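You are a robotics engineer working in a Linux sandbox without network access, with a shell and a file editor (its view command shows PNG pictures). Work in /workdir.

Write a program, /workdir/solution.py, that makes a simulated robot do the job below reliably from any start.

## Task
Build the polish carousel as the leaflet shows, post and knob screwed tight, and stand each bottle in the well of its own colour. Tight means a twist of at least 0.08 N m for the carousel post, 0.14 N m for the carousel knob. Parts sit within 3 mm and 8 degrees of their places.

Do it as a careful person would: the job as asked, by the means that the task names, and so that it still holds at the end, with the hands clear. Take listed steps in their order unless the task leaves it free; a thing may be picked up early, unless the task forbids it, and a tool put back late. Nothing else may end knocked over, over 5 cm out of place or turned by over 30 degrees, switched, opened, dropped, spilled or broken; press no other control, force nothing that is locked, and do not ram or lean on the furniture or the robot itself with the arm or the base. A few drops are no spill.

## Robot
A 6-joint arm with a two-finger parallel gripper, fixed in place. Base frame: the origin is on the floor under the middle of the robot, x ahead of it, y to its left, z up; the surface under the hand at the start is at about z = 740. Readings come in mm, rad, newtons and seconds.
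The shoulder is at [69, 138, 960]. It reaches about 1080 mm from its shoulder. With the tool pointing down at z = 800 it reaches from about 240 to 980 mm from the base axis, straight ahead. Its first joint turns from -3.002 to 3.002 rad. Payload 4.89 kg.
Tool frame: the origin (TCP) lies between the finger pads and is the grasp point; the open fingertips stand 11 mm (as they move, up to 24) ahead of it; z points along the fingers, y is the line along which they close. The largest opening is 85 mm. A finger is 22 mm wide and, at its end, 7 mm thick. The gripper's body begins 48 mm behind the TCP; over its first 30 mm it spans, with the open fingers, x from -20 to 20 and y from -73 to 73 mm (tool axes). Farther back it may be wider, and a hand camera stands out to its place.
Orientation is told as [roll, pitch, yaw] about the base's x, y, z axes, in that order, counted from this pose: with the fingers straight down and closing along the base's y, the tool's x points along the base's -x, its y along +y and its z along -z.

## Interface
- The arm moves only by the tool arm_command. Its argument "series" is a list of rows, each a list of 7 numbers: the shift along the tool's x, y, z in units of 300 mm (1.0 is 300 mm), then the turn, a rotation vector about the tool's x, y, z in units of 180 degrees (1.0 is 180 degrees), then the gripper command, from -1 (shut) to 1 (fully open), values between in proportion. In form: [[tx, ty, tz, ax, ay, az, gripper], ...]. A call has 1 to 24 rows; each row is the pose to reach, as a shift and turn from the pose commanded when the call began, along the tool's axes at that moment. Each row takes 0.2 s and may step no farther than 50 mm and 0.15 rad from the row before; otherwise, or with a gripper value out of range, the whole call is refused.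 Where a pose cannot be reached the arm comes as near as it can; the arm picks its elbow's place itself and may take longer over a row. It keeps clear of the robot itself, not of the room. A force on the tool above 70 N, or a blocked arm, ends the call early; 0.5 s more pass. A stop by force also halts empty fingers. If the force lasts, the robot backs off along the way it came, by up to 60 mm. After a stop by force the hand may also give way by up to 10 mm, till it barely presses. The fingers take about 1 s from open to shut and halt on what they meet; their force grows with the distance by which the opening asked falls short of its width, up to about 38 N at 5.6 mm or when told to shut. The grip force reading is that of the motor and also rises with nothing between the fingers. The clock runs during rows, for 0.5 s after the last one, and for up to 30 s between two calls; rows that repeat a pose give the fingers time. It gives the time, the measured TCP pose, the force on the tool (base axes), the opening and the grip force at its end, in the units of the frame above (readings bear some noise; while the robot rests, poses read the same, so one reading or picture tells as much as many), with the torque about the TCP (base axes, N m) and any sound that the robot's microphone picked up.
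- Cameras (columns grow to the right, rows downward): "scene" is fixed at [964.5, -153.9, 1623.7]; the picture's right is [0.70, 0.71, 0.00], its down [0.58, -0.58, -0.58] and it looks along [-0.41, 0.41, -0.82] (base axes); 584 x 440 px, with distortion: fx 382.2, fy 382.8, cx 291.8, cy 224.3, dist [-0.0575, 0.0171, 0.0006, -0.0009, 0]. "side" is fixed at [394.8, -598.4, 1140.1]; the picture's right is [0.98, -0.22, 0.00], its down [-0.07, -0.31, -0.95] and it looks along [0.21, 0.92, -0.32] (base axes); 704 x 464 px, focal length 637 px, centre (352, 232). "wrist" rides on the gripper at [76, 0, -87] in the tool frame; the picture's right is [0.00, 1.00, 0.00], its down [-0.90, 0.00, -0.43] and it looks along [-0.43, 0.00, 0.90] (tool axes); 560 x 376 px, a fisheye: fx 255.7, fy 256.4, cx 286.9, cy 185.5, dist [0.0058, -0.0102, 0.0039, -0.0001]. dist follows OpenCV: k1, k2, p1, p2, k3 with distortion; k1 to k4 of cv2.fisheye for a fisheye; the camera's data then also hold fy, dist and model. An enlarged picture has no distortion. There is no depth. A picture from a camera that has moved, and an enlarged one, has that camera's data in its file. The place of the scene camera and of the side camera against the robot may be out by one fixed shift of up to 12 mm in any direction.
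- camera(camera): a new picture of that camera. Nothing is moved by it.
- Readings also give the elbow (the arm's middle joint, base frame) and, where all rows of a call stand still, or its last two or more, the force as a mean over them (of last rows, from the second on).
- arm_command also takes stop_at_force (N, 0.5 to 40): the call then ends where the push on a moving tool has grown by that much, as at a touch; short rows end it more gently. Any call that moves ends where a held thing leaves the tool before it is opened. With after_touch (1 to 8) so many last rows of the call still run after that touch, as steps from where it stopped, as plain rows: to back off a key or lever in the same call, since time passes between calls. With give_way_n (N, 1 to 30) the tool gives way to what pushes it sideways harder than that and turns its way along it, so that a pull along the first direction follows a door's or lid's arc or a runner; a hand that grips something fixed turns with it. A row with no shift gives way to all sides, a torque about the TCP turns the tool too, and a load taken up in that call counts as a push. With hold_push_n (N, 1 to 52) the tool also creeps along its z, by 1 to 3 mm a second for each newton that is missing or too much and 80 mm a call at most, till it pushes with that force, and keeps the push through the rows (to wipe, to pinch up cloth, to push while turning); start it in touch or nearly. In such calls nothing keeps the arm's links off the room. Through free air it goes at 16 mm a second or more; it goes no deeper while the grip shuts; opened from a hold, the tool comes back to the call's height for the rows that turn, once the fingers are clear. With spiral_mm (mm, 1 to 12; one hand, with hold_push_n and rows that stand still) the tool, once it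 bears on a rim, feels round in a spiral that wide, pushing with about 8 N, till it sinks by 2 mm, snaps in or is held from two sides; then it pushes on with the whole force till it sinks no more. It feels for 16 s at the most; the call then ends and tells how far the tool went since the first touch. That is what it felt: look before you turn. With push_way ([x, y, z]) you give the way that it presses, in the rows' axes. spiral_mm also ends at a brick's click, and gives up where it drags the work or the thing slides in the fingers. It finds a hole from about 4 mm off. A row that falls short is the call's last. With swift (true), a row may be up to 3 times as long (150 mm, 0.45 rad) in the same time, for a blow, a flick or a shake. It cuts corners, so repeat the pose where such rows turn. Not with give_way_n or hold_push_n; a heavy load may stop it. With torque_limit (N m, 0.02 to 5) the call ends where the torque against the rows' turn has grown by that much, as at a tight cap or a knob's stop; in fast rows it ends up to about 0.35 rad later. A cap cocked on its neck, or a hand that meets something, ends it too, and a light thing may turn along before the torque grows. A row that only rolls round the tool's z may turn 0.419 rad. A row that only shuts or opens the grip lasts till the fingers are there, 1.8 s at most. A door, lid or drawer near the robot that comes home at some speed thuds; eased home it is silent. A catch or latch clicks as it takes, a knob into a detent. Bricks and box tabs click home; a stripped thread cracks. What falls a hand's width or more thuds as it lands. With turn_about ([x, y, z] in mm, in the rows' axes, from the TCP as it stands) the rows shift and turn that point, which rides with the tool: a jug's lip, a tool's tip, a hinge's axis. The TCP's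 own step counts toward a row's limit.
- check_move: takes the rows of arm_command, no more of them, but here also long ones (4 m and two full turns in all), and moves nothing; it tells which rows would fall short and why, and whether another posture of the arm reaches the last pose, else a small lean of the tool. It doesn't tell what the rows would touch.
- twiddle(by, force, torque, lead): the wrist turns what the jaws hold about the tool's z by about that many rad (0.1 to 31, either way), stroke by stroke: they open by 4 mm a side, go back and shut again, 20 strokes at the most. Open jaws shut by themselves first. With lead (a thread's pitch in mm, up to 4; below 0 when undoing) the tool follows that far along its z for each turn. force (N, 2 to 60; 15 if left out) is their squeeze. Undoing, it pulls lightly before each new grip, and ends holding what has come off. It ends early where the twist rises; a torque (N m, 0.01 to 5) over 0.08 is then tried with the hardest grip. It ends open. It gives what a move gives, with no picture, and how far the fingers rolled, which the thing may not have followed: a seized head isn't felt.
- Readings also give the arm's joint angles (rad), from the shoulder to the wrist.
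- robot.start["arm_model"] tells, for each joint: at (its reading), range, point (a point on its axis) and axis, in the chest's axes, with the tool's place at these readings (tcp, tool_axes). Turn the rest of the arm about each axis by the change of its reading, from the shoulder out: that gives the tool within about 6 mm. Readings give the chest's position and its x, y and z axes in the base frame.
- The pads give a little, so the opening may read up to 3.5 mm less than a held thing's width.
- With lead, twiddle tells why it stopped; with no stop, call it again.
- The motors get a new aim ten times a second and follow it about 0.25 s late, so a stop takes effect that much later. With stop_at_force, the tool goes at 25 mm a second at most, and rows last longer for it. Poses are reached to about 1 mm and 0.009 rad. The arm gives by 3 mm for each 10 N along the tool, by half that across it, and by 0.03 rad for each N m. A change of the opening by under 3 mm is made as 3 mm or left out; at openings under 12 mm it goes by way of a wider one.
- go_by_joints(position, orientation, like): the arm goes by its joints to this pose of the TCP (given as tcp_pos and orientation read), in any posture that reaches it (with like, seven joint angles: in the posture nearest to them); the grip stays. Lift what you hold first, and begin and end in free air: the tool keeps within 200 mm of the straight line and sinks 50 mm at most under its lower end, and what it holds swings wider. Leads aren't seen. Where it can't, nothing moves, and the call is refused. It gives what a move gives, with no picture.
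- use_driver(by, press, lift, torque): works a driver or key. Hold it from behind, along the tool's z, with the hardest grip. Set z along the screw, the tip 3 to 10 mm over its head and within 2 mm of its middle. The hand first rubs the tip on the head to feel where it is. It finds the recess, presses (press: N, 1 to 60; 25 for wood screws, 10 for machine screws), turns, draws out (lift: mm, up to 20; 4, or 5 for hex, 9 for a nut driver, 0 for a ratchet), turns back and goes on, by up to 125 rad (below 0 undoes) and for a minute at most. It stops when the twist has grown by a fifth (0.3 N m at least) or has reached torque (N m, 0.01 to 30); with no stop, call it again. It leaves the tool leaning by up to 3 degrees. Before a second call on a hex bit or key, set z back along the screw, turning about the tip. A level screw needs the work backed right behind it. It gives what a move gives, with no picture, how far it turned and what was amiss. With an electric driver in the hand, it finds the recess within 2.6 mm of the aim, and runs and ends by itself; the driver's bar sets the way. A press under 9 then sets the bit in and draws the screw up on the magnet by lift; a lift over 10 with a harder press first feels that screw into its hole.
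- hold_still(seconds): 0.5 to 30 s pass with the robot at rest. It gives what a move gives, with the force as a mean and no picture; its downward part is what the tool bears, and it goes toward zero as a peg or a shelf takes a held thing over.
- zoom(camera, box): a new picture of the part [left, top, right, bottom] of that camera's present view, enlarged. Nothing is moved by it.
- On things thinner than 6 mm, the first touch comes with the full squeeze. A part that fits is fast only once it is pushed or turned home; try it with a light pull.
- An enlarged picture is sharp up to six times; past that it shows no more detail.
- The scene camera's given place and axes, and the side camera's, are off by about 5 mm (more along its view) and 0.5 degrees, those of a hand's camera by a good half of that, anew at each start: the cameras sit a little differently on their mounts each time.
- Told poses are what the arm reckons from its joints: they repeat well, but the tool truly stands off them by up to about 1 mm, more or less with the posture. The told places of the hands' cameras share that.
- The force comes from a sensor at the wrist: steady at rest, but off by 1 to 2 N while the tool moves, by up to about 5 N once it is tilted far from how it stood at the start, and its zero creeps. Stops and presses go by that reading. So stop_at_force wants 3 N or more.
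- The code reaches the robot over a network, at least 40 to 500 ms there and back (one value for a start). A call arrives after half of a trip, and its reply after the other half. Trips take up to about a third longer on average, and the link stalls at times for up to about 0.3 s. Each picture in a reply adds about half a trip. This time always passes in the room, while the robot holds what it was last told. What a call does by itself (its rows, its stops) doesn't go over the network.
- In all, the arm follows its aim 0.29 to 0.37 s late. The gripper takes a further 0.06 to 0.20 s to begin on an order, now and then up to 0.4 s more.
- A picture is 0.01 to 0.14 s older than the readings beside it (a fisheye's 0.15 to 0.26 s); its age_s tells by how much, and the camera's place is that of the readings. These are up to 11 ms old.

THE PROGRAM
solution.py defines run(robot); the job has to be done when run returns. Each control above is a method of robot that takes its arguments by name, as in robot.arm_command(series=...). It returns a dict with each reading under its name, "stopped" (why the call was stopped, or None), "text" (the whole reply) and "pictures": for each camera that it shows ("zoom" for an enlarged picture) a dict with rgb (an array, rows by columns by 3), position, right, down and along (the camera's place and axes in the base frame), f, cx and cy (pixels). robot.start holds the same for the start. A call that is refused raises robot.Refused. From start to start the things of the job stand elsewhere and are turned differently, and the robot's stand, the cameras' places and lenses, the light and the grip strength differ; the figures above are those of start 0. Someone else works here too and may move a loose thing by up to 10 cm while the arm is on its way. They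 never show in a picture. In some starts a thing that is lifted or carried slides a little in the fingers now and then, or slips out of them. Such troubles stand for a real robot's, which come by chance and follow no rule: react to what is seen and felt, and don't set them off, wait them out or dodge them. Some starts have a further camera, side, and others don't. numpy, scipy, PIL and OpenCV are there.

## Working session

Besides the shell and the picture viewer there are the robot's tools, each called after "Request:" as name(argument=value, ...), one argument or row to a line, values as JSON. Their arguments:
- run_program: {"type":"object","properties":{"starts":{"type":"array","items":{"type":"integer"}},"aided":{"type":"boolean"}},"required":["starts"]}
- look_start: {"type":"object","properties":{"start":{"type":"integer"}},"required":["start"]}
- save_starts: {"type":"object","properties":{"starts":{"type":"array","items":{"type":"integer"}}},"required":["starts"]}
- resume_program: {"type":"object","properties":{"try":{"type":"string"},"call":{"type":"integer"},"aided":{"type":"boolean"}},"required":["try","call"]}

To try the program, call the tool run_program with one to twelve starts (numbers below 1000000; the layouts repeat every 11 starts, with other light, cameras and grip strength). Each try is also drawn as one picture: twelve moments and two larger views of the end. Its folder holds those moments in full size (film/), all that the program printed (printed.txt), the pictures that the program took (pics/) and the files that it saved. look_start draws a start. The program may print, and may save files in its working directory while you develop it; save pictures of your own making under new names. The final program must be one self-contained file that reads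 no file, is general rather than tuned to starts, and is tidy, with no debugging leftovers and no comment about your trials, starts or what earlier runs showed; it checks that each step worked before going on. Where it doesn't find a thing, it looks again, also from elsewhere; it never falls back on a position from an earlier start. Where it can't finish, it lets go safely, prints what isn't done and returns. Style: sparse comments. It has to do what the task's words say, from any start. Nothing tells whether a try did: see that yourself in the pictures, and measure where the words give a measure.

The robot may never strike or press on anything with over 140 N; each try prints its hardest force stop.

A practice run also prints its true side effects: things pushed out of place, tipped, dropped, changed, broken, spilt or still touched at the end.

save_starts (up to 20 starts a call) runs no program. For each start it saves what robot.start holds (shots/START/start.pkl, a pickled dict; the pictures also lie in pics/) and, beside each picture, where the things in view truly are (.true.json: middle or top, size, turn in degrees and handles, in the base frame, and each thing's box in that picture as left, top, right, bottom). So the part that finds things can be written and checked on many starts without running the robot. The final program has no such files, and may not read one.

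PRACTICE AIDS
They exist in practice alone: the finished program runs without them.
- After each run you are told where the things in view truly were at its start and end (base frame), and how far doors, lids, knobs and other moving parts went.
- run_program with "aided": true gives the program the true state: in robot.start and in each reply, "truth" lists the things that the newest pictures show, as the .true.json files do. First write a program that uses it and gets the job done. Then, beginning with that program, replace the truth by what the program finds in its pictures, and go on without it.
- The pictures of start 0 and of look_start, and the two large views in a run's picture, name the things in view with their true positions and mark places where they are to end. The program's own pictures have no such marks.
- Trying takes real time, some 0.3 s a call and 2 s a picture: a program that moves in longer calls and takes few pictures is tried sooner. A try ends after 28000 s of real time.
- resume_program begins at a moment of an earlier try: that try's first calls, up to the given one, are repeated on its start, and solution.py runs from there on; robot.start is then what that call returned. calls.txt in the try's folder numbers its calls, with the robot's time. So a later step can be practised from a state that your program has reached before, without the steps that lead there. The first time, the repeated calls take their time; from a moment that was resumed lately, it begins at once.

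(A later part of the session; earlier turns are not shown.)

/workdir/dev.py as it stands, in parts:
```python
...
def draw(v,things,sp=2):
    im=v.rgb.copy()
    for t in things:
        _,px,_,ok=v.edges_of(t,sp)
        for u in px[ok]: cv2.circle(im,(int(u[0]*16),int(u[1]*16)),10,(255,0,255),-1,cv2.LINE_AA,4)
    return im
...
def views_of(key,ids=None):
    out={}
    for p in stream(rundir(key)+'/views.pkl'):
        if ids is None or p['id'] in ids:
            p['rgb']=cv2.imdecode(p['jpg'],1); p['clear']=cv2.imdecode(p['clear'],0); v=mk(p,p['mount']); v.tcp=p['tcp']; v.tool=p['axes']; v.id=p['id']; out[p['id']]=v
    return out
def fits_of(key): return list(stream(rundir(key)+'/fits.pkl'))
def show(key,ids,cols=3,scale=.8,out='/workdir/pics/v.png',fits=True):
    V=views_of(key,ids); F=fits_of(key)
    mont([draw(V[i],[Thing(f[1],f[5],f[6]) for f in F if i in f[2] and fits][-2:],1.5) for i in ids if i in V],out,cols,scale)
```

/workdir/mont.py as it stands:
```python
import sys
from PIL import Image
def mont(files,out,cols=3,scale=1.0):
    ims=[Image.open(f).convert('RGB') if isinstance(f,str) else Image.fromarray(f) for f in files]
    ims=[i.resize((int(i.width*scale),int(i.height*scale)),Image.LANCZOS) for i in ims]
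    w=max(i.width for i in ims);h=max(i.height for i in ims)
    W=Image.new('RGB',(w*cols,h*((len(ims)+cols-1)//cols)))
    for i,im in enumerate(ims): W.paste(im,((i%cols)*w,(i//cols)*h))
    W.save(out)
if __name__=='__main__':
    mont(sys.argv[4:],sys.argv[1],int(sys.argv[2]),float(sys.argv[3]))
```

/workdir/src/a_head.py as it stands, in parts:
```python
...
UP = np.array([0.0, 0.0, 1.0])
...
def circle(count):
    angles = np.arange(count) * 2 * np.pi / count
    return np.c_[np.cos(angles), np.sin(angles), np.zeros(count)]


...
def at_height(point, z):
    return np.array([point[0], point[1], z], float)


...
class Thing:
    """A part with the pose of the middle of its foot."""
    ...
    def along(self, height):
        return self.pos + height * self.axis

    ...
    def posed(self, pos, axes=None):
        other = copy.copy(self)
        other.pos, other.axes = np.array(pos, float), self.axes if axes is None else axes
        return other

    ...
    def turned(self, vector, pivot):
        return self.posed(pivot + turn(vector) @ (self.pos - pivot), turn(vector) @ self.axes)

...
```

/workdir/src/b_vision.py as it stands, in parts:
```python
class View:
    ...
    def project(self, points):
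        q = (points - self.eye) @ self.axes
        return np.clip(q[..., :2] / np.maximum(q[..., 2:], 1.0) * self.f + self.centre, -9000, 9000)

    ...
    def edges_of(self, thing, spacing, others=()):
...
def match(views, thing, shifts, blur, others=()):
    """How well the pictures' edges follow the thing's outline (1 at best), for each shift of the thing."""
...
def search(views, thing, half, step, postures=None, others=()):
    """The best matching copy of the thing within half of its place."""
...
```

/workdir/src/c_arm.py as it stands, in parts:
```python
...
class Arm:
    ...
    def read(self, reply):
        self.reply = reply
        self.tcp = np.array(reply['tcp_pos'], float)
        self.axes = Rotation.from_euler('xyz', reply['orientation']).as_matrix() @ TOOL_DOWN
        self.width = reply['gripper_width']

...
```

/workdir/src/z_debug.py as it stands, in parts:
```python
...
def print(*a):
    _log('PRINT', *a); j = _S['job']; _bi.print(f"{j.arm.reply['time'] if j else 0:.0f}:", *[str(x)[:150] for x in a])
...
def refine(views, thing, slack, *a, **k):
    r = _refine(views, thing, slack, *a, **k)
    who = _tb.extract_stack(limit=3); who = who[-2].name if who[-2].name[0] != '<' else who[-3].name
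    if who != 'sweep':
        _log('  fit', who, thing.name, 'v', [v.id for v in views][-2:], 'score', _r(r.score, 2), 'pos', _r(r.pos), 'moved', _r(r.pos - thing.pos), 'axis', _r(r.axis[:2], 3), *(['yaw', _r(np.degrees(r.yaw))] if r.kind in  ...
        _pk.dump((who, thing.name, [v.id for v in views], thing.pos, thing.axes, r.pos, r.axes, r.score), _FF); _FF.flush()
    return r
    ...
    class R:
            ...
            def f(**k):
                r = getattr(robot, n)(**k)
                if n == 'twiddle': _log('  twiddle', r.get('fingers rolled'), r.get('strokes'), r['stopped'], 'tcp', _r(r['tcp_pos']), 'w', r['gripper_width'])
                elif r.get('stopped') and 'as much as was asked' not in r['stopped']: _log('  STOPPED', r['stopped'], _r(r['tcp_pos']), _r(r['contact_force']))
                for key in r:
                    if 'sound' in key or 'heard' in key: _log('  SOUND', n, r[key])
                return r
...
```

Request:
run_program(
  starts=[3,22],
)

```text
start 3: the program ran to its end; ended at 1060 s after 460 calls; force stops 0; side effects: none; picture: runs/014_start3/film.png
truly, at the start (base frame, mm): red lacquer middle [534.0, 492.0, 780.0], turned -132.0 degrees; orange lacquer middle [621.0, 504.0, 780.0], turned 156.0 degrees; yellow lacquer middle [532.0, 773.0, 774.0], turned 110.0 degrees; green lacquer middle [467.0, 665.0, 780.0], turned -82.0 degrees; teal lacquer middle [442.0, 794.0, 774.0], turned -24.0 degrees; blue lacquer middle [639.0, 756.0, 774.0], turned -145.0 degrees; purple lacquer middle [453.0, 543.0, 780.0], turned -16.0 degrees; pink lacquer middle [390.0, 623.0, 780.0], turned 18.0 degrees; large tier middle [562.0, 78.0, 761.0], turned -90.0 degrees; white lacquer middle [350.0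, 778.0, 774.0], turned 134.0 degrees; beige lacquer middle [457.0, 413.0, 780.0], turned 131.0 degrees; brown lacquer middle [547.0, 543.0, 780.0], turned -91.0 degrees; grey lacquer middle [562.0, 683.0, 780.0], turned -39.0 degrees; black lacquer middle [612.0, 445.0, 780.0], turned -40.0 degrees; small tier middle [367.0, 52.0, 761.0], turned -109.0 degrees; pink sleeve middle [452.0, 270.0, 772.0], turned -77.0 degrees
truly, at the end (base frame, mm): red lacquer middle [453.0, 204.0, 780.0], turned -162.0 degrees; orange lacquer middle [451.0, 456.0, 780.0], turned 150.0 degrees; yellow lacquer middle [532.0, 773.0, 774.0], turned 110.0 degrees; green lacquer middle [467.0, 665.0, 780.0], turned -82.0 degrees; teal lacquer middle [442.0, 794.0, 774.0], turned -24.0 degrees; blue lacquer middle [639.0, 756.0, 774.0], turned -145.0 degrees; purple lacquer middle [453.0, 543.0, 780.0], turned -17.0 degrees; pink lacquer middle [390.0, 623.0, 780.0], turned 18.0 degrees; large tier middle [562.0, 78.0, 761.0], turned -90.0 degrees; white lacquer middle [350.0, 778.0, 774.0], turned 134.0 degrees; beige lacquer middle [421.0, 148.0, 780.0], turned 131.0 degrees; brown lacquer middle [412.0, 288.0, 780.0], turned -101.0 degrees; grey lacquer middle [562.0, 683.0, 780.0], turned -39.0 degrees; black lacquer middle [359.0, 227.0, 761.0], turned 15.0 degrees; small tier middle [367.0, 52.0, 761.0], turned -109.0 degrees; pink sleeve middle [380.0, 348.0, 772.0], turned -57.0 degrees
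171: the post is not to be seen on its thread
504: stopped in row 4: the held thing left the tool; the commanded pose is now the measured one
1052: stopped: no headway; not done: post, large tier, red bottle, orange bottle, yellow bottle, green bottle, teal bottle, blue bottle, purple bottle, pink

start 22: the program ran to its end; ended at 1128 s after 529 calls; force stops 0; side effects: none; picture: runs/014_start22/film.png
truly, at the start (base frame, mm): red lacquer middle [527.0, 160.0, 780.0], turned -127.0 degrees; orange lacquer middle [768.0, 116.0, 780.0], turned -93.0 degrees; yellow lacquer middle [499.0, 692.0, 774.0], turned -91.0 degrees; green lacquer middle [550.0, 652.0, 755.0], turned 150.0 degrees; teal lacquer middle [597.0, 695.0, 774.0], turned 25.0 degrees; blue lacquer middle [737.0, 678.0, 754.0], turned 1.0 degrees; purple lacquer middle [496.0, 432.0, 780.0], turned 66.0 degrees; pink lacquer middle [481.0, 530.0, 780.0], turned 136.0 degrees; large tier middle [662.0, -22.0, 761.0], turned -90.0 degrees; white lacquer middle [677.0, 604.0, 780.0], turned -97.0 degrees; beige lacquer middle [536.0, 254.0, 780.0], turned 100.0 degrees; brown lacquer middle [647.0, 443.0, 780.0], turned -91.0 degrees; grey lacquer middle [712.0, 511.0, 780.0], turned -11.0 degrees; black lacquer middle [668.0, 396.0, 780.0], turned -7.0 degrees; small tier middle [476.0, 29.0, 761.0], turned 96.0 degrees; pink sleeve middle [496.0, 322.0, 772.0], turned 77.0 degrees
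truly, at the end (base frame, mm): red lacquer middle [527.0, 160.0, 780.0], turned -127.0 degrees; orange lacquer middle [505.0, -88.0, 780.0], turned -84.0 degrees; yellow lacquer middle [499.0, 692.0, 774.0], turned -91.0 degrees; green lacquer middle [550.0, 652.0, 755.0], turned 150.0 degrees; teal lacquer middle [597.0, 695.0, 774.0], turned 25.0 degrees; blue lacquer middle [737.0, 678.0, 754.0], turned 1.0 degrees; purple lacquer middle [496.0, 432.0, 780.0], turned 66.0 degrees; pink lacquer middle [481.0, 530.0, 780.0], turned 136.0 degrees; large tier middle [662.0, -22.0, 761.0], turned -90.0 degrees; white lacquer middle [677.0, 604.0, 780.0], turned -97.0 degrees; beige lacquer middle [536.0, 254.0, 780.0], turned 100.0 degrees; brown lacquer middle [647.0, 443.0, 780.0], turned -91.0 degrees; grey lacquer middle [712.0, 511.0, 780.0], turned -11.0 degrees; black lacquer middle [668.0, 396.0, 780.0], turned -7.0 degrees; small tier middle [476.0, 29.0, 761.0], turned 96.0 degrees; pink sleeve middle [496.0, 322.0, 772.0], turned 77.0 degrees
163: the post is not to be seen on its thread
1118: stopped: no headway; not done: post, large tier, red bottle, orange bottle, yellow bottle, green bottle, teal bottle, blue bottle, purple bottle, pink
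```

```bash
cd /workdir; cut -c1-260 runs/014_start3/log.txt | head -48; grep -n -B6 -A3 STOPPED runs/014_start3/log.txt | cut -c1-200; tail -2 runs/014_start3/log.txt | cut -c1-100
```

```text
[    38 r   59]   fit get_bearings large tier v [4, 5] score 0.92 pos [562.8  78.2 744.9] moved [ 3.  -2.1 -0. ] axis [0. 0.] yaw 0.1
[    75 r  146] STOCK v 6 placed ['base'] centre [566.2 340.4 744.9] large tier [563.  78. 759.] 0.89; small tier [368.  52. 759.] 0.84; pink [391. 623. 779.] 0.78; red [535. 492. 779.] 0.76; orange [622. 504. 779.] 0.75; green [468. 665. 779.] 0.75; beige [45
[   121 r  185]   fit get_bearings large tier v [18] score 0.91 pos [563.4  78.6 744.6] moved [ 0.7  0.4 -0.3] axis [0. 0.] yaw 0.1
[   121 r  185]   fit get_bearings large tier v [19] score 0.93 pos [561.7  77.  744.9] moved [-1.  -1.2 -0.1] axis [0. 0.] yaw 0.1
[   121 r  186]   fit get_bearings large tier v [18, 19] score 0.92 pos [562.6  77.9 744.7] moved [-0.1 -0.3 -0.2] axis [0. 0.] yaw -0.0
[   121 r  186] bearings mat [500.7 340.3 744.9] [171. 369.] 744.7 mount [-0.4  0.4 -1.1 -1.4 -0.3 -1.2]
[   121 r  186] PLAN post (6.0, 'lean 0.00 yaw 0.35', 'lean 0.00 yaw 0.35')
[   127 r  194]   fit sight post v [20] score 0.5 pos [380.6 254.8 745. ] moved [-0.5  0.5 -0. ] axis [0. 0.]
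[   133 r  203]   fit sight post v [21] score 0.83 pos [386.4 256.6 745. ] moved [-0.2  0.3  0. ] axis [0. 0.]
[   137 r  208] took post width 13.9 hold [ -0.6  -0.  145.1] [ 0.  0. -1.]
[   141 r  216]   fit sight_held post v [22] score 0.37 pos [563.7 339.5 795.5] moved [-2.7 -1.  -0.7] axis [0.018 0.007]
[   141 r  216]   fit sight_held post v [22] score 0.55 pos [571.9 341.5 786.1] moved [ 1.2 -0.5  0.4] axis [-0.008  0.004]
[   141 r  216]   hold [ -6.   -0.9 155.2] [ 0.006  0.007 -1.   ] width 13.9
[   141 r  218]   fit sight_platform base v [23] score 0.79 pos [566.7 340.2 743.3] moved [ 0.5 -0.1 -1.5] axis [0. 0.]
[   144 r  221]   hover off [-0.1 -0.1 17.8] [-0.008  0.004 -0.   ]
[   149 r  229]   lowered -3.2 xy [-0.7  0.6] F [ 0.2  0.3 -0.4] 
[   149 r  258]   twiddle 2.618 2 the grip shut on nothing tcp [559.9 340.3 915.9] w 0.0
[   171 r  262]   fit screw post v [24] score 0.0 pos [562.  336.8 766.7] moved [0. 0. 0.] axis [0. 0.]
[   171 r  262] PRINT the post is not to be seen on its thread
[   223 r  341]   fit follow_carousel base v [35, 36] score 0.92 pos [566.  340.  744.4] moved [-0.8 -0.2 -0.3] axis [0. 0.]
[   223 r  341]   fit is_seated post v [35, 36] score -0.08 pos [565.7 340.  766.4] moved [-0.2 -0.  -0.4] axis [0.004 0.002]
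[   223 r  396] STOCK v 25 placed ['base'] centre [566.  340.  744.7] large tier [563.  78. 759.] 0.90; small tier [368.  52. 759.] 0.85; pink [391. 623. 779.] 0.77; orange [622. 504. 779.] 0.75; pink sleeve [453. 270. 770.] 0.94; green [468. 665. 779.] 0.74; 
[   258 r  433] spot for post [393. 196. 745.]
[   258 r  433] PLAN post None
[   258 r  433] PLAN post None
[   266 r  443] spot for pink sleeve [381. 212. 745.]
[   266 r  443] PLAN pink sleeve (6.6, 'lean 0.00 yaw 0.87', 'lean 0.00 yaw 0.17')
[   271 r  450]   fit sight pink sleeve v [40] score 0.96 pos [452.6 270.  744.3] moved [-0.3 -0.1  0. ] axis [0. 0.]
[   277 r  457]   fit sight pink sleeve v [41] score 0.91 pos [452.4 270.1 744.1] moved [-0.2  0.1 -0.2] axis [0. 0.]
[   280 r  460] took pink sleeve width 23.8 hold [ 0.9 -0.1 50.3] [-0.002  0.002 -1.   ]
[   283 r  466]   fit sight_held pink sleeve v [42] score 0.91 pos [382.4 211.5 769.7] moved [ 0.4 -0.2  0. ] axis [-0.003  0.002]
[   283 r  466]   fit sight_held pink sleeve v [42] score 0.91 pos [382.4 211.5 769.7] moved [ 0.4 -0.2  0. ] axis [-0.003  0.002]
[   283 r  466]   hold [ 0.8 -0.5 50.3] [-0.002  0.005 -1.   ] width 23.8
[   285 r  469]   hover off [ 0.4  0.4 20.2] [-0.003  0.002 -0.   ]
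[   289 r  476]   lowered -0.6 xy [-0.3  0.8] F [-0.3  0.8  1. ] stopped in row 7: the force on
[   297 r  483] spot for post [377. 308. 745.]
[   297 r  484] PLAN post None
[   297 r  485] PLAN post None
[   301 r  489] spot for pink sleeve [381. 348. 745.]
[   301 r  490] PLAN pink sleeve (6.1, 'lean 0.00 yaw 0.17', 'lean 0.00 yaw 0.52')
[   305 r  495]   fit sight pink sleeve v [45] score 0.97 pos [380.9 212.5 744.7] moved [-0.4 -0.8 -0. ] axis [0. 0.]
[   311 r  501]   fit sight pink sleeve v [46] score 0.92 pos [381.  212.5 744.3] moved [ 0.2 -0.  -0.4] axis [0. 0.]
[   314 r  504] took pink sleeve width 24.1 hold [-0.2  0.1 50.6] [-0.001 -0.002 -1.   ]
[   317 r  512]   fit sight_held pink sleeve v [47] score 0.85 pos [380.8 347.4 770.2] moved [ 0.4 -0.5  0.1] axis [-0.003  0.001]
[   317 r  512]   fit sight_held pink sleeve v [47] score 0.85 pos [380.8 347.4 770.2] moved [ 0.4 -0.5  0.1] axis [-0.003  0.001]
[   317 r  512]   hold [-0.3 -0.5 50.5] [-0.002  0.004 -1.   ] width 24.1
[   324 r  522]   hover off [ 0.1 -0.2 20.3] [-0.003  0.001 -0.   ]
[   328 r  530]   lowered -0.6 xy [ 0.6 -0. ] F [-0.2  0.5  0.4] stopped in row 7: the force on
103-[   484 r  735] PLAN post None
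104-[   488 r  739] spot for black [453. 204. 745.]
105-[   488 r  740] PLAN black (5.5, 'lean 0.00 yaw 0.17', 'lean 0.00 yaw 0.17')
106-[   493 r  743]   fit sight black v [72] score 0.7 pos [372.9 175.8 744.8] moved [-0.6  0.   0. ] axis [0. 0.]
107-[   499 r  747]   fit sight black v [73] score 0.76 pos [372.8 175.9 744.6] moved [-0.   0.1 -0.2] axis [0. 0.]
108-[   501 r  749] took black width 16.8 hold [ 0.2  0.1 63.8] [ 0.004 -0.002 -1.   ]
109:[   501 r  751]   STOPPED stopped in row 4: the held thing left the tool; the commanded pose is now the measured one [396.4 184.3 895. ] [-0.2 -0.1  0. ]
110-[   504 r  751] PRINT stopped in row 4: the held thing left the tool; the commanded pose is now the measured one
111-[   556 r  787]   fit follow_carousel base v [84, 85] score 0.9 pos [566.  340.1 744.3] moved [-0.   0.1 -0.4] axis [0. 0.]
112-[   556 r  787]   fit is_seated post v [84, 85] score -0.06 pos [566.4 341.  766.5] moved [ 0.5  0.9 -0.2] axis [-0.006 -0.008]
[  1052 r 1300] PRINT stopped: no headway; not done: post, large tier, red bottle, orange bottle, ye
[  1060 r 1308] end 149 pictures
```

```bash
cd /workdir && python -c "
from dev import *
show(3,[20,21,22,23,24,42],3,.9)"; grep -n "post" runs/014_start22/log.txt | cut -c1-200 | head -14; sed -n 1,12p runs/014_start3/calls.txt | cut -c1-100 >/dev/null; awk 'NR>=36 && NR<=42' runs/014_start3/calls.txt | cut -c1-100
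```

```text
2:[    71 r  154] STOCK v 6 placed ['base'] centre [664.6 240.3 744.5] large tier [661. -22. 758.] 0.88; small tier [475.  29. 758.] 0.86; pink [481. 530. 779.] 0.76; pink sleeve [495. 322. 770.] 0.92
7:[   116 r  193] PLAN post (6.1, 'lean 0.00 yaw -0.00', 'lean 0.00 yaw 0.17')
8:[   122 r  201]   fit sight post v [20] score 0.54 pos [479.4 154.9 744.1] moved [-0.2 -0.2  0. ] axis [0. 0.]
9:[   127 r  208]   fit sight post v [21] score 0.85 pos [482.7 155.2 744.2] moved [-1.2  0.3  0.1] axis [0. 0.]
10:[   131 r  214] took post width 14.0 hold [ -0.9  -0.2 145.3] [ 0.     0.002 -1.   ]
11:[   134 r  221]   fit sight_held post v [22] score 0.51 pos [661.4 240.6 795.2] moved [-3.   0.3 -0.5] axis [ 0.021 -0.002]
12:[   134 r  221]   fit sight_held post v [22] score 0.7 pos [676.  239.5 795.7] moved [-1.6 -0.8 -0.7] axis [-0.089  0.006]
18:[   163 r  269]   fit screw post v [24] score 0.0 pos [661.8 236.6 766.3] moved [0. 0. 0.] axis [0. 0.]
19:[   163 r  269] PRINT the post is not to be seen on its thread
21:[   211 r  342]   fit is_seated post v [35, 36] score 0.03 pos [666.3 242.  767.1] moved [1.5 1.4 0.8] axis [-0.008 -0.012]
22:[   211 r  409] STOCK v 25 placed ['base'] centre [664.8 240.6 744.3] large tier [661. -22. 758.] 0.89; small tier [476.  29. 758.] 0.83; pink [481. 530. 779.] 0.77; red [526. 160. 778.] 0.73; pink
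23:[   255 r  453] spot for post [516. -88. 744.]
24:[   255 r  453] PLAN post None
25:[   255 r  454] PLAN post None
36 111.3 s arm_command
37 112.7 s arm_command
38 113.0 s zoom
39 118.9 s arm_command
40 120.8 s arm_command
41 121.1 s zoom
42 127.2 s arm_command
```

View /workdir/pics/v.png

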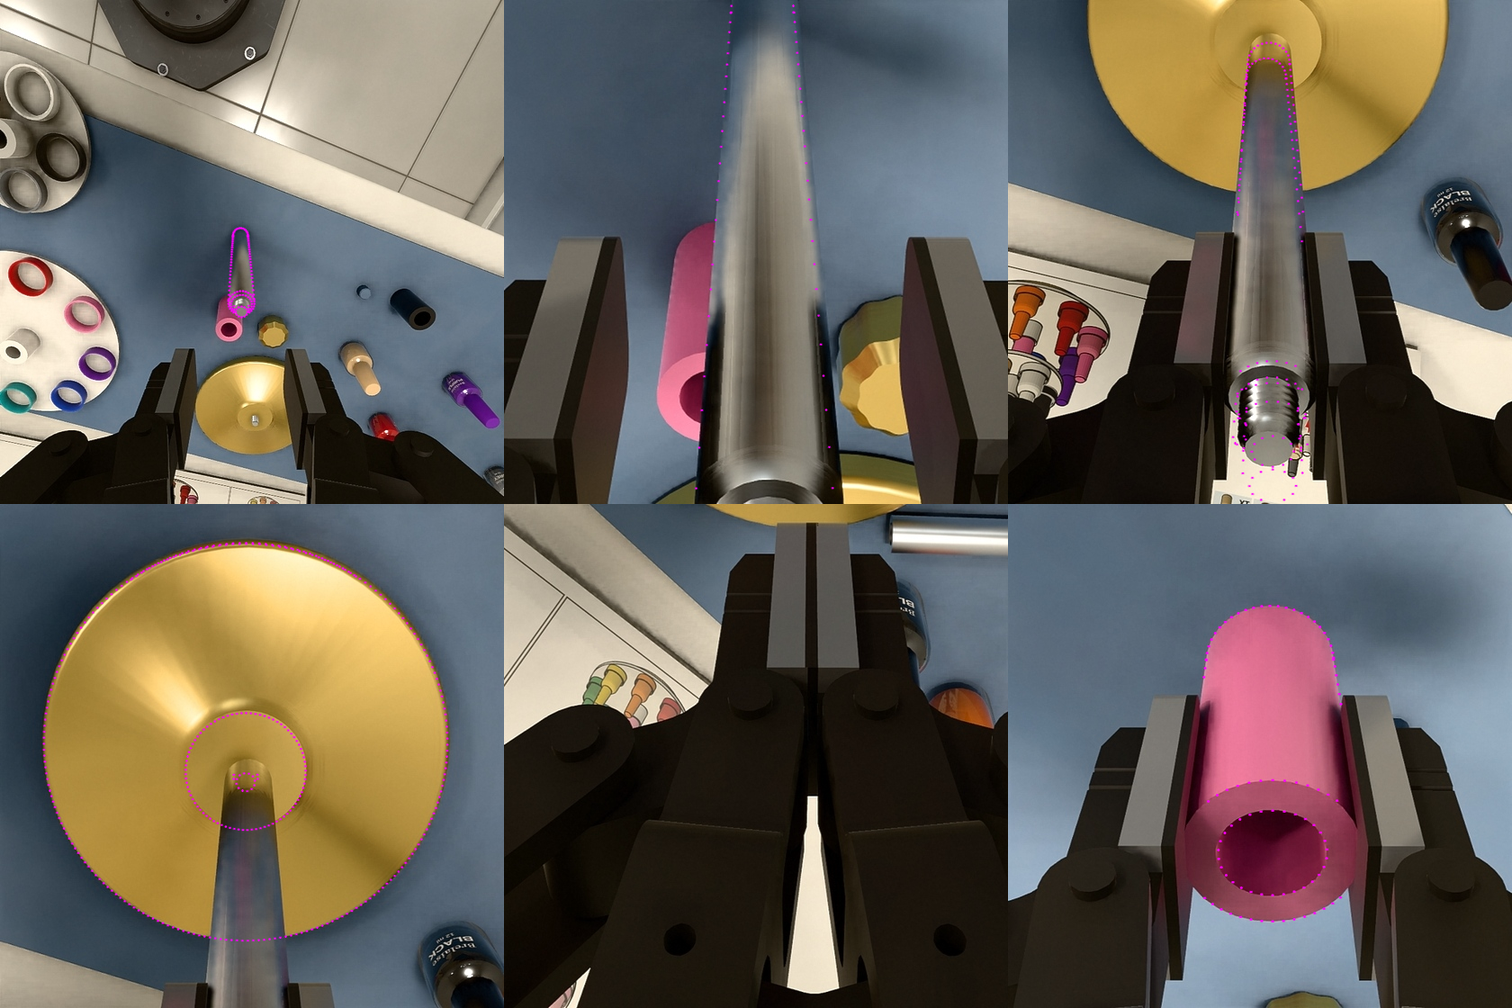

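```bash
cd /workdir && cat > t6.py <<'EOF'
from dev import *
V=views_of('014_start3',range(1,25)); F=fits_of('014_start3')
S=[V[i] for i in range(6,18)]
p=refine(S,Thing('post',[381,254.3,744.7]),[3,3,3,0,0,0],(2,1.2,.7,.5)); print('survey',p.pos.round(1),p.score)
p=Thing('post',at_height(p.pos,744.7))
ims=[]
def crop(v,t,h,half,z):
    u=v.project(t.along(h)); M=np.array([[z,0,z*(half-u[0])],[0,z,z*(half-u[1])]]); im=cv2.warpAffine(v.rgb,M,(int(2*half*z),)*2,flags=cv2.INTER_CUBIC)
    _,px,_,ok=v.edges_of(t,1.2)
    for q in px@M[:,:2].T+M[:,2]: cv2.circle(im,(int(q[0]),int(q[1])),1,(255,0,255),-1)
    return im
ims=[crop(V[i],p,158,20,12) for i in range(6,18) if abs(V[i].project(p.along(160))-280).max()<270][:2]
ims.append(crop(V[20],p,158,30,8))
ims.append(crop(V[21],p,130,280,6/7))
print(V[21].tcp,V[21].tool.T@(p.pos-V[21].tcp))
tcp=V[21].tcp+[5.8,1.8,0]; h=p.posed(V[22].tcp+V[22].tool@V[21].tool.T@(p.pos-tcp),V[22].tool@V[21].tool.T)
ims.append(crop(V[22],h,158,100,2.4)); ims.append(crop(V[22],h,0,60,4))
mont(ims,'pics/v.png',3,1)
EOF
python t6.py
```

```text
survey [381.1 254.2 744.9] 0.527275494903074
[380.9 254.8 890.1] [  0.0038575   -0.59128491 145.4       ]
```

View /workdir/pics/v.png

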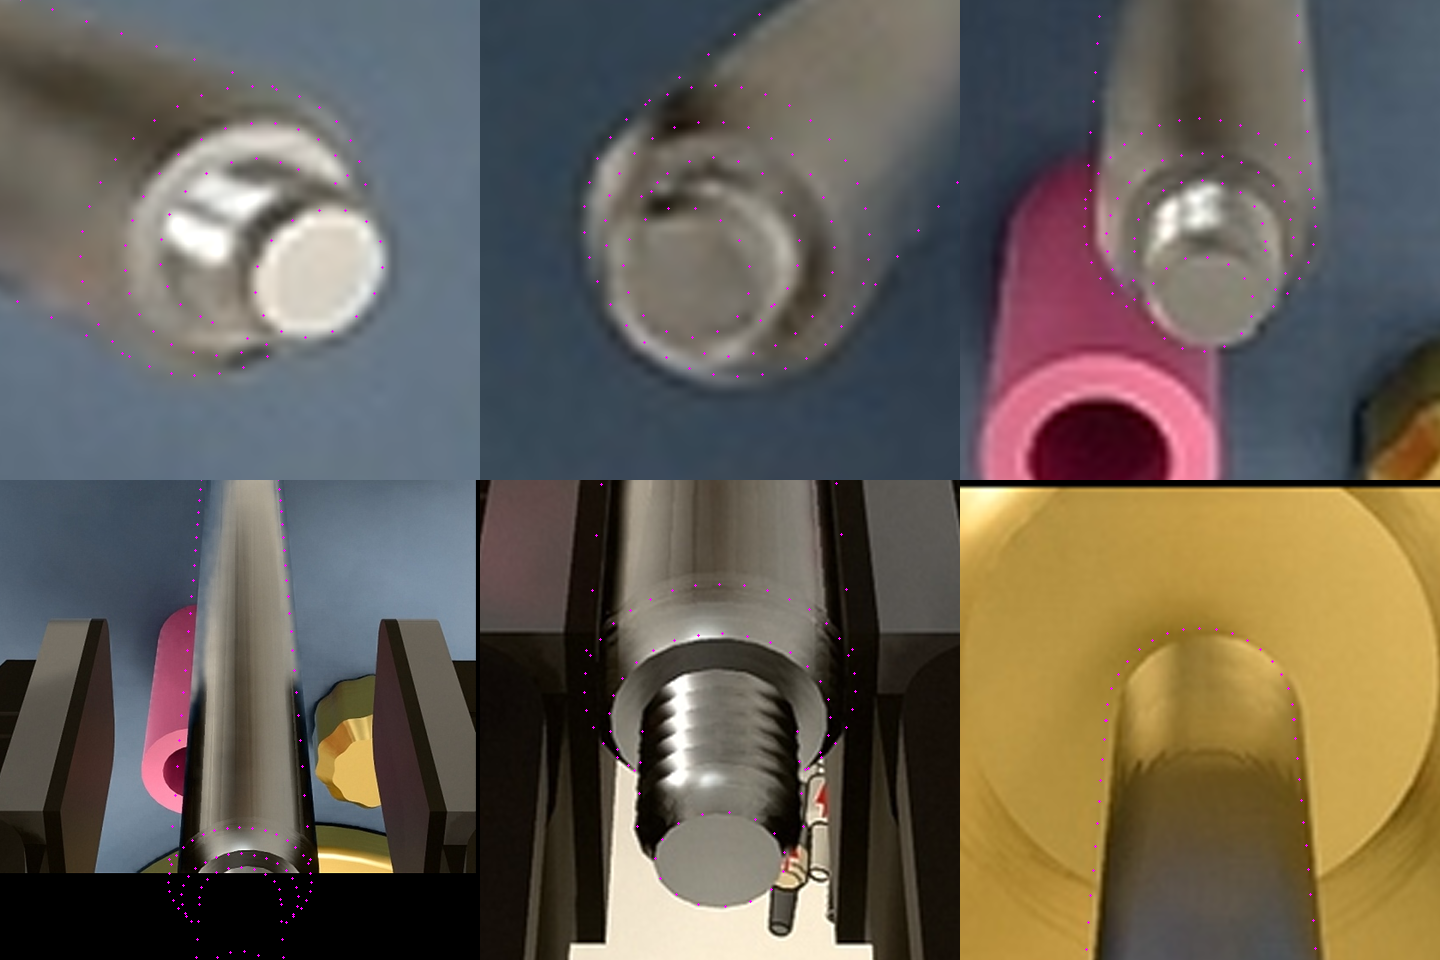

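```bash
cd /workdir && for s in 3 22; do grep -E "took|  hold|lowered" runs/014_start$s/log.txt | cut -c17-110 | paste - - - | sed 's/stopped in row.*//; s/  */ /g' | cut -c1-230 | tail -n +2 | head -16; grep -o "post \[[^;]*;" runs/014_start$s/log.txt;  grep -o "black \[[^;]*;" runs/014_start$s/log.txt; done; python -c "
from dev import *
show('014_start3',[76,77,78,79,80,81],3,.8,fits=False)"
```

```text
took pink sleeve width 23.8 hold [ 0.9 -0.1 50.3] [-0.002 0.002 -1. ]	 hold [ 0.8 -0.5 50.3] [-0.002 0.005 -1. ] width 23.8	 lowered -0.6 xy [-0.3 0.8] F [-0.3 0.8 1. ] 
took pink sleeve width 24.1 hold [-0.2 0.1 50.6] [-0.001 -0.002 -1. ]	 hold [-0.3 -0.5 50.5] [-0.002 0.004 -1. ] width 24.1	 lowered -0.6 xy [ 0.6 -0. ] F [-0.2 0.5 0.4] 
took knob width 29.0 hold [-0.1 -0. 27.6] [-0.003 0.001 -1. ]	 hold [-1.6 -0.1 30.1] [-0.023 0.004 -1. ] width 29.0	 lowered -2.6 xy [0.1 0.7] F [0.3 0.1 0.4] 
took knob width 29.7 hold [ 0.5 0. 27.7] [-0.002 -0.003 -1. ]	 hold [ 0.1 0. 27.6] [-0.001 -0.003 -1. ] width 29.7	 lowered -0.1 xy [0.4 0.1] F [0.4 0.6 1.3] 
took black width 16.8 hold [ 0.5 0.1 64.2] [-0.004 -0.002 -1. ]	 hold [-1. 1.1 63.8] [ 0.019 -0.022 -1. ] width 16.8	 lowered -0.3 xy [0.5 0.3] F [0.7 0.5 0.4] 
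took black width 16.8 hold [-0.1 -0.1 64.1] [ 0.003 0.002 -1. ]	 hold [-0.8 -0. 63.9] [ 0.015 0.001 -1. ] width 16.8	 lowered 0.2 xy [0.1 0.4] F [0.1 0.4 0.6] 
took black width 16.8 hold [ 0.2 0.1 63.8] [ 0.004 -0.002 -1. ]	took red width 17.2 hold [ 0.1 0.1 64. ] [ 0. -0.002 -1. ]	 hold [-0.6 0.5 63.6] [ 0.014 -0.012 -1. ] width 17.2
 lowered -0.1 xy [ 0.3 -0.3] F [ 0.2 -0.2 0.6] 
 lowered -0.3 xy [0.3 0.3] F [-0.1 -0.2 0.9] 
 lowered -0.5 xy [ 0.5 -0.2] F [0.3 0.6 0.8] 
 lowered -0.2 xy [-0.2 -0.1] F [0.4 0.3 0.4] 
 lowered -0.0 xy [0.1 0.3] F [0.3 0.1 0.8] 
 lowered -0.9 xy [0.4 0.2] F [0.2 0. 0.9] 
 lowered 0.1 xy [ 0.5 -0.6] F [0.2 0.2 0.4] 
 lowered -0.3 xy [0. 0.] F [ 0.3 -0.4 0.6] 
 lowered -0.8 xy [ 0.2 -0.4] F [-0.2 0. 0.2] 
black [613. 445. 779.] 0.68;
black [613. 445. 779.] 0.70;
black [360. 227. 758.] 0.60 LYING;
took orange width 17.1 hold [ 0.1 -0.2 64.5] [ 0.001 0.005 -1. ]	 hold [ 0.1 -0.7 64.9] [ 0.006 0.014 -1. ] width 17.1	 lowered -1.0 xy [-0. 0.1] F [0.2 0. 0.6] 
took orange width 17.1 hold [-1. -0.1 63.8] [ 0.004 0.004 -1. ]	 hold [-1.6 0.3 64.1] [ 0.018 -0.006 -1. ] width 17.1	 lowered -0.3 xy [ 0.6 -0.1] F [-0.1 -0.2 1.8] 
took orange width 16.8 hold [-0.1 0. 64.1] [ 0. 0. -1.]	 hold [-0.7 0.1 64.1] [ 0.013 -0.005 -1. ] width 16.8	 lowered 0.1 xy [ 0.5 -0.2] F [0.2 0.1 1.4] 
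took orange width 17.1 hold [-0.9 0.1 64.8] [ 0. -0.002 -1. ]	 hold [-1.2 0.6 65.1] [ 0.008 -0.011 -1. ] width 16.8	 lowered -0.6 xy [-0.1 -0. ] F [ 0.2 -0.3 1.7] 
took orange width 16.8 hold [ 0.1 -0.1 63.9] [-0.002 0.002 -1. ]	 hold [-2.3 0.6 62.9] [ 0.105 -0.01 -0.994] width 16.5	 lowered 4.3 xy [0.5 0.3] F [ 0.8 -0.2 1.7] 
took orange width 17.1 hold [-0.4 0.1 64.3] [-0.002 -0.002 -1. ]	 hold [-1. 0.7 64.2] [ 0.009 -0.015 -1. ] width 17.1	 lowered 0.0 xy [ 0.1 -0.5] F [ 0.1 -0.5 1.2] 
took orange width 16.8 hold [ 0.1 0. 64.6] [ 0.002 0. -1. ]	 hold [-0.5 0.4 64.7] [ 0.012 -0.006 -1. ] width 16.8	 lowered -0.5 xy [-0.3 1.2] F [0. 0. 1.3] 
took orange width 16.8 hold [-0.2 0.1 64.4] [-0.004 -0.002 -1. ]	 hold [-0.5 0.4 64.9] [ 0.005 -0.007 -1. ] width 16.8	 lowered -0.8 xy [-0.1 -0.3] F [ 0.2 -0.2 1.3] 
took orange width 17.1 hold [ 0.4 0.1 64.4] [-0. -0.002 -1. ]	 hold [ 0.1 0.5 64.8] [ 0.007 -0.011 -1. ] width 17.1	 lowered -0.8 xy [ 0.4 -0.2] F [ 0.1 -0.1 1.2] 
took orange width 17.1 hold [-0.5 -0.1 64.2] [ 0.002 0.003 -1. ]	 hold [-0.6 0.1 64.5] [ 0.008 -0.002 -1. ] width 17.1	 lowered -0.4 xy [ 0.4 -0. ] F [0. 0. 1.6] 
took orange width 17.1 hold [-0.6 -0.1 64.5] [ 0.002 0.004 -1. ]	 hold [-0.7 -0.5 64.8] [ 0.009 0.012 -1. ] width 17.1	 lowered -0.6 xy [-0.6 -0.2] F [0. 0.1 1.3] 
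took orange width 17.1 hold [ 1.1 0.1 64.7] [-0.002 -0.003 -1. ]	 hold [ 0.4 -0.1 65.1] [ 0.014 0.001 -1. ] width 16.8	 lowered -0.3 xy [0.4 0.4] F [0. 0.3 1.3] 
took orange width 16.8 hold [-0.4 0.1 64.5] [ 0.002 -0.002 -1. ]	 hold [-0.8 0.3 64.7] [ 0.012 -0.006 -1. ] width 16.8	 lowered -0.4 xy [-0.3 0.3] F [0. 0.1 1.2] 
took orange width 17.1 hold [-0.9 0.1 64.4] [ 0.002 -0.003 -1. ]	 hold [-1.5 0.6 64.3] [ 0.014 -0.014 -1. ] width 17.1	 lowered -0.1 xy [-0.4 -0.1] F [-0.2 0.1 1.3] 
took orange width 17.1 hold [ 0.2 0.1 64.3] [-0.002 -0.002 -1. ]	 hold [-0.3 0.4 64.5] [ 0.01 -0.009 -1. ] width 17.1	 lowered -0.4 xy [ 0.3 -0.5] F [-0.3 0.3 1.3] 
took orange width 17.1 hold [-0.6 -0. 64.4] [ 0.002 0. -1. ]	 hold [-0.8 0.5 64.4] [ 0.009 -0.01 -1. ] width 17.1	 lowered -0.3 xy [0.6 0.3] F [ 0.8 -0.1 1.4] 
post [480. 155. 828.] 0.56;
black [667. 396. 778.] 0.58;
black [667. 396. 778.] 0.52;
```

View /workdir/pics/v.png

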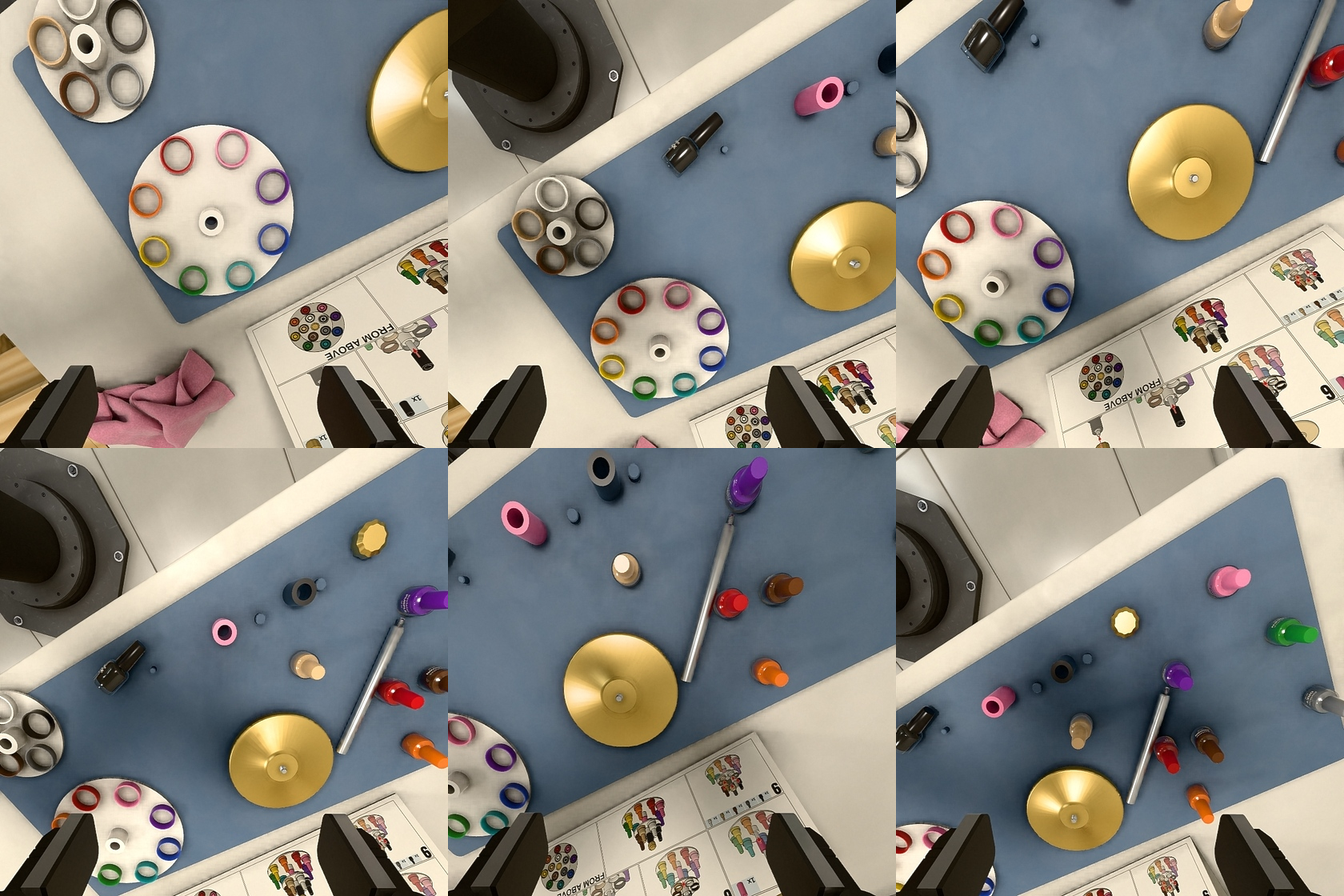

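```bash
cd /workdir && grep -B4 -A6 "0.105" runs/014_start22/log.txt | cut -c17-160; grep -B2 "30.1\]" runs/014_start3/log.txt | cut -c17-160; python - <<'EOF'
from dev import *
import re
L=open('runs/014_start22/log.txt').read().split('\n'); k=[i for i,l in enumerate(L) if '0.105' in l and ' hold' in l][0]; vid=int(re.search(r'v \[(\d+)',L[k-1]).group(1))
F=fits_of('014_start22'); prev=[f[2][0] for f in F if f[0]=='sight_held' and f[2][0]<vid][-1]
show('014_start22',[prev,vid,vid-1],3,1,'pics/a.png')
F=fits_of('014_start3'); ks=[f[2][0] for f in F if f[0]=='sight_held' and f[1]=='knob']
show('014_start3',[ks[0],ks[2],ks[0]-1],3,1,'pics/b.png')
mont(['pics/a.png','pics/b.png'],'pics/v.png',1,1)
EOF
```

```text
  fit sight orange v [74] score 0.8 pos [570.3 104.7 744. ] moved [-0.   0.1 -0.3] axis [0. 0.]
took orange width 16.8 hold [ 0.1 -0.1 63.9] [-0.002  0.002 -1.   ]
  fit sight_held orange v [75] score 0.56 pos [515.5 -84.1 769.9] moved [0.2 0.2 0.2] axis [ 0.003 -0.003]
  fit sight_held orange v [75] score 0.68 pos [517.8 -84.5 770.7] moved [0.6 0.5 0.7] axis [-0.099  0.028]
  hold [-2.3  0.6 62.9] [ 0.105 -0.01  -0.994] width 16.5
  hover off [ 0.5  0.1 20. ] [-0.008 -0.001 -0.   ]
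  lowered 4.3 xy [0.5 0.3] F [ 0.8 -0.2  1.7] stopped in row 4: the force on
spot for post [589. 533. 744.]
PLAN post None
PLAN post None
spot for orange [571. 105. 744.]
  fit sight_held knob v [52] score 0.62 pos [437.3 216.4 769.2] moved [ 0.3 -0.  -0.2] axis [-0.01  -0.002]
  fit sight_held knob v [52] score 0.7 pos [438.5 216.8 766.9] moved [1.3 0.3 0.4] axis [0.016 0.012]
  hold [-1.6 -0.1 30.1] [-0.023  0.004 -1.   ] width 29.0
```

View /workdir/pics/v.png

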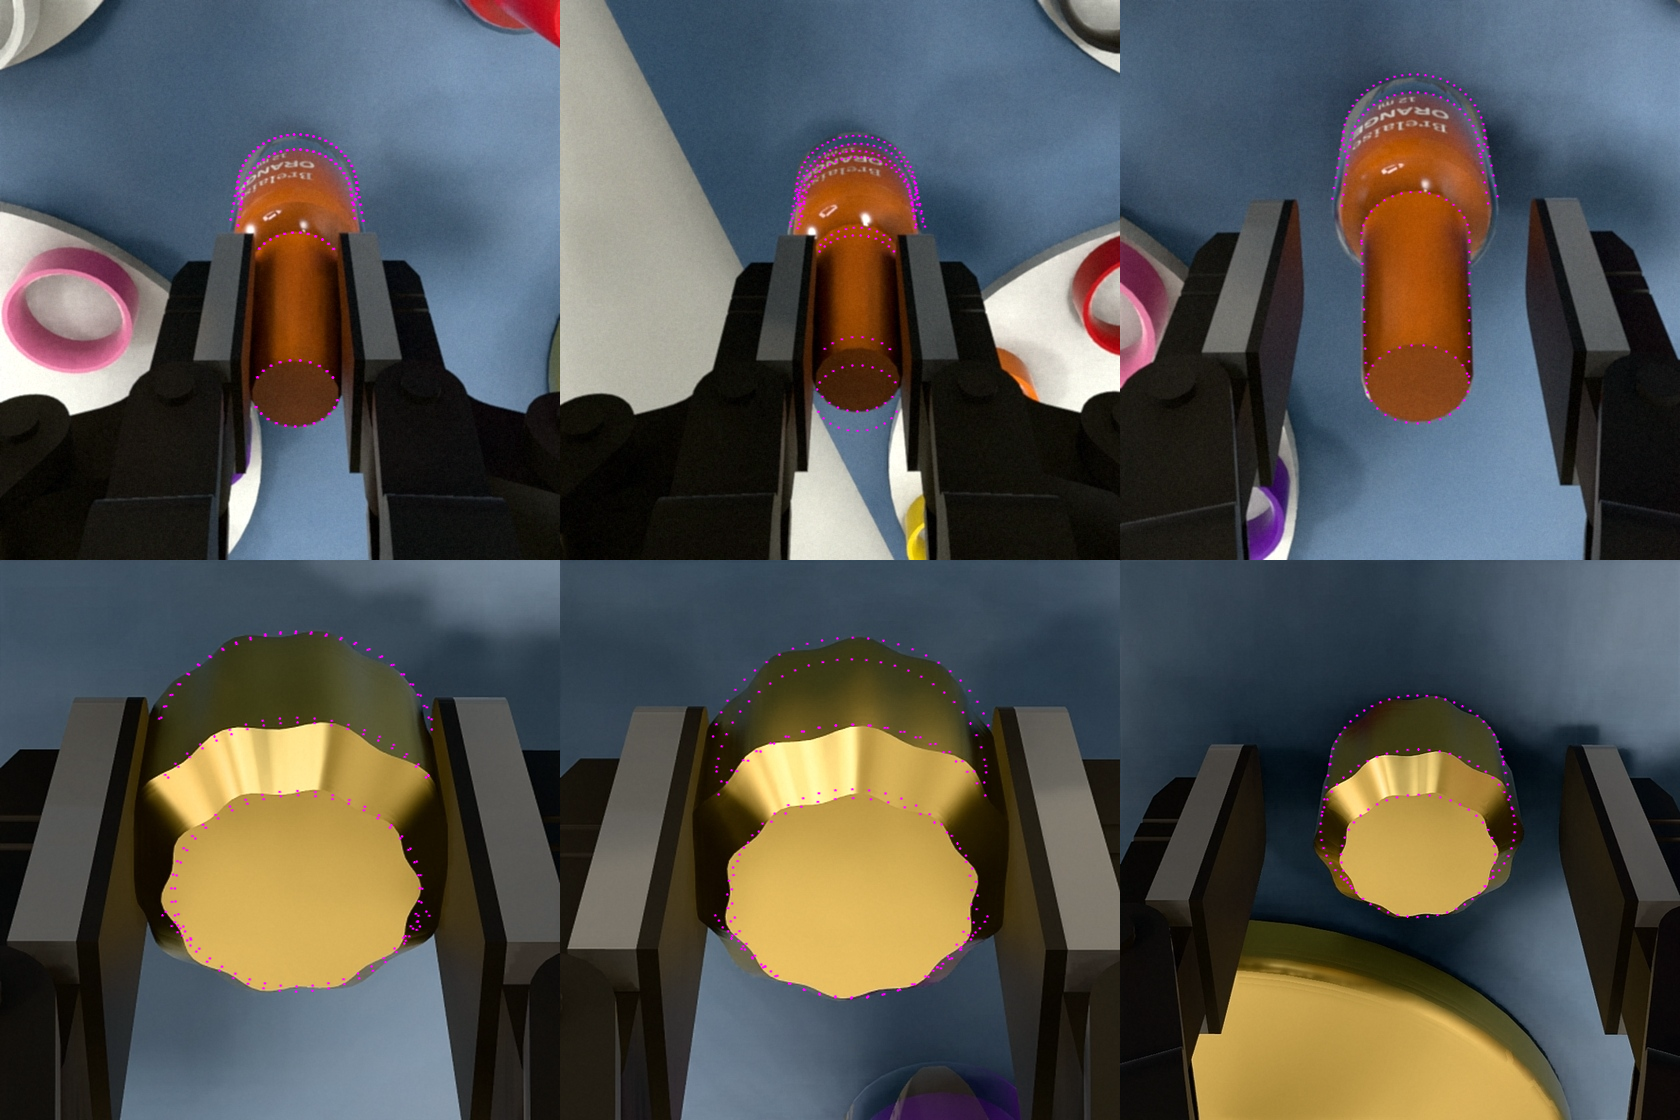

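```bash
cd /workdir && cat > t6.py <<'EOF'
from dev import *
V=views_of('014_start22',[75]); F=[f for f in fits_of('014_start22') if f[2]==[75]]; v=V[75]
held=Thing('orange',F[0][3],F[0][4]); across,pivot=v.tool[:,1],v.tcp+14*v.tool[:,2]
frame=np.c_[np.cross(across,held.axis),across,held.axis]; R=[]
for s in np.arange(-1.5,9,1.5):
  for tip in np.linspace(-.15,.15,7):
    t=held.turned(tip*across,pivot); t=t.posed(t.pos-s*UP); c=match([v],t,np.zeros((1,3)),1.0)[0]
    r=refine([v],t,[1,.3,2,.02,.08,0],(1.5,1,.6,.4,.3),frame,pivot); R.append((r.score,c,s,tip,r))
R.sort(key=lambda r:-r[0])
for sc,c,s,tip,r in R[:8]: print(round(sc,2),round(c,2),s,round(tip,2),(v.tool.T@(r.pos-v.tcp)).round(1),(v.tool.T@(r.along(50)-held.along(50))).round(1),(v.tool.T@r.axis).round(3))
mont([draw(v,[R[0][4]],1)[100:460,200:400]],'pics/v.png',1,2)
EOF
python t6.py
```

```text
0.75 0.6 1.5 0.05 [-0.2 -0.  66.8] [ 0.3 -0.   2.9] [ 0.011  0.001 -1.   ]
0.74 0.69 4.5 0.0 [-0.6 -0.  67.7] [-0.1 -0.   3.8] [ 0.008  0.001 -1.   ]
0.74 0.7 3.0 0.0 [-0.5 -0.  67.3] [ 0.1 -0.   3.4] [ 0.012  0.001 -1.   ]
0.73 0.63 1.5 0.0 [-0.4 -0.  66.9] [0.4 0.  3.1] [ 0.016  0.001 -1.   ]
0.7 0.68 3.0 -0.1 [-4.7 -0.  66.3] [-0.1 -0.   2.6] [ 0.091  0.001 -0.996]
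0.68 0.68 4.5 -0.05 [-1.8  0.5 67.5] [-0.2  0.1  3.6] [ 0.031 -0.007 -0.999]
0.67 0.7 3.0 -0.05 [-1.9  0.3 66.9] [0.1 0.  3.1] [ 0.04  -0.005 -0.999]
0.67 0.7 1.5 -0.05 [-3.7  0.3 66.1] [0.2 0.  2.4] [ 0.078 -0.004 -0.997]
```

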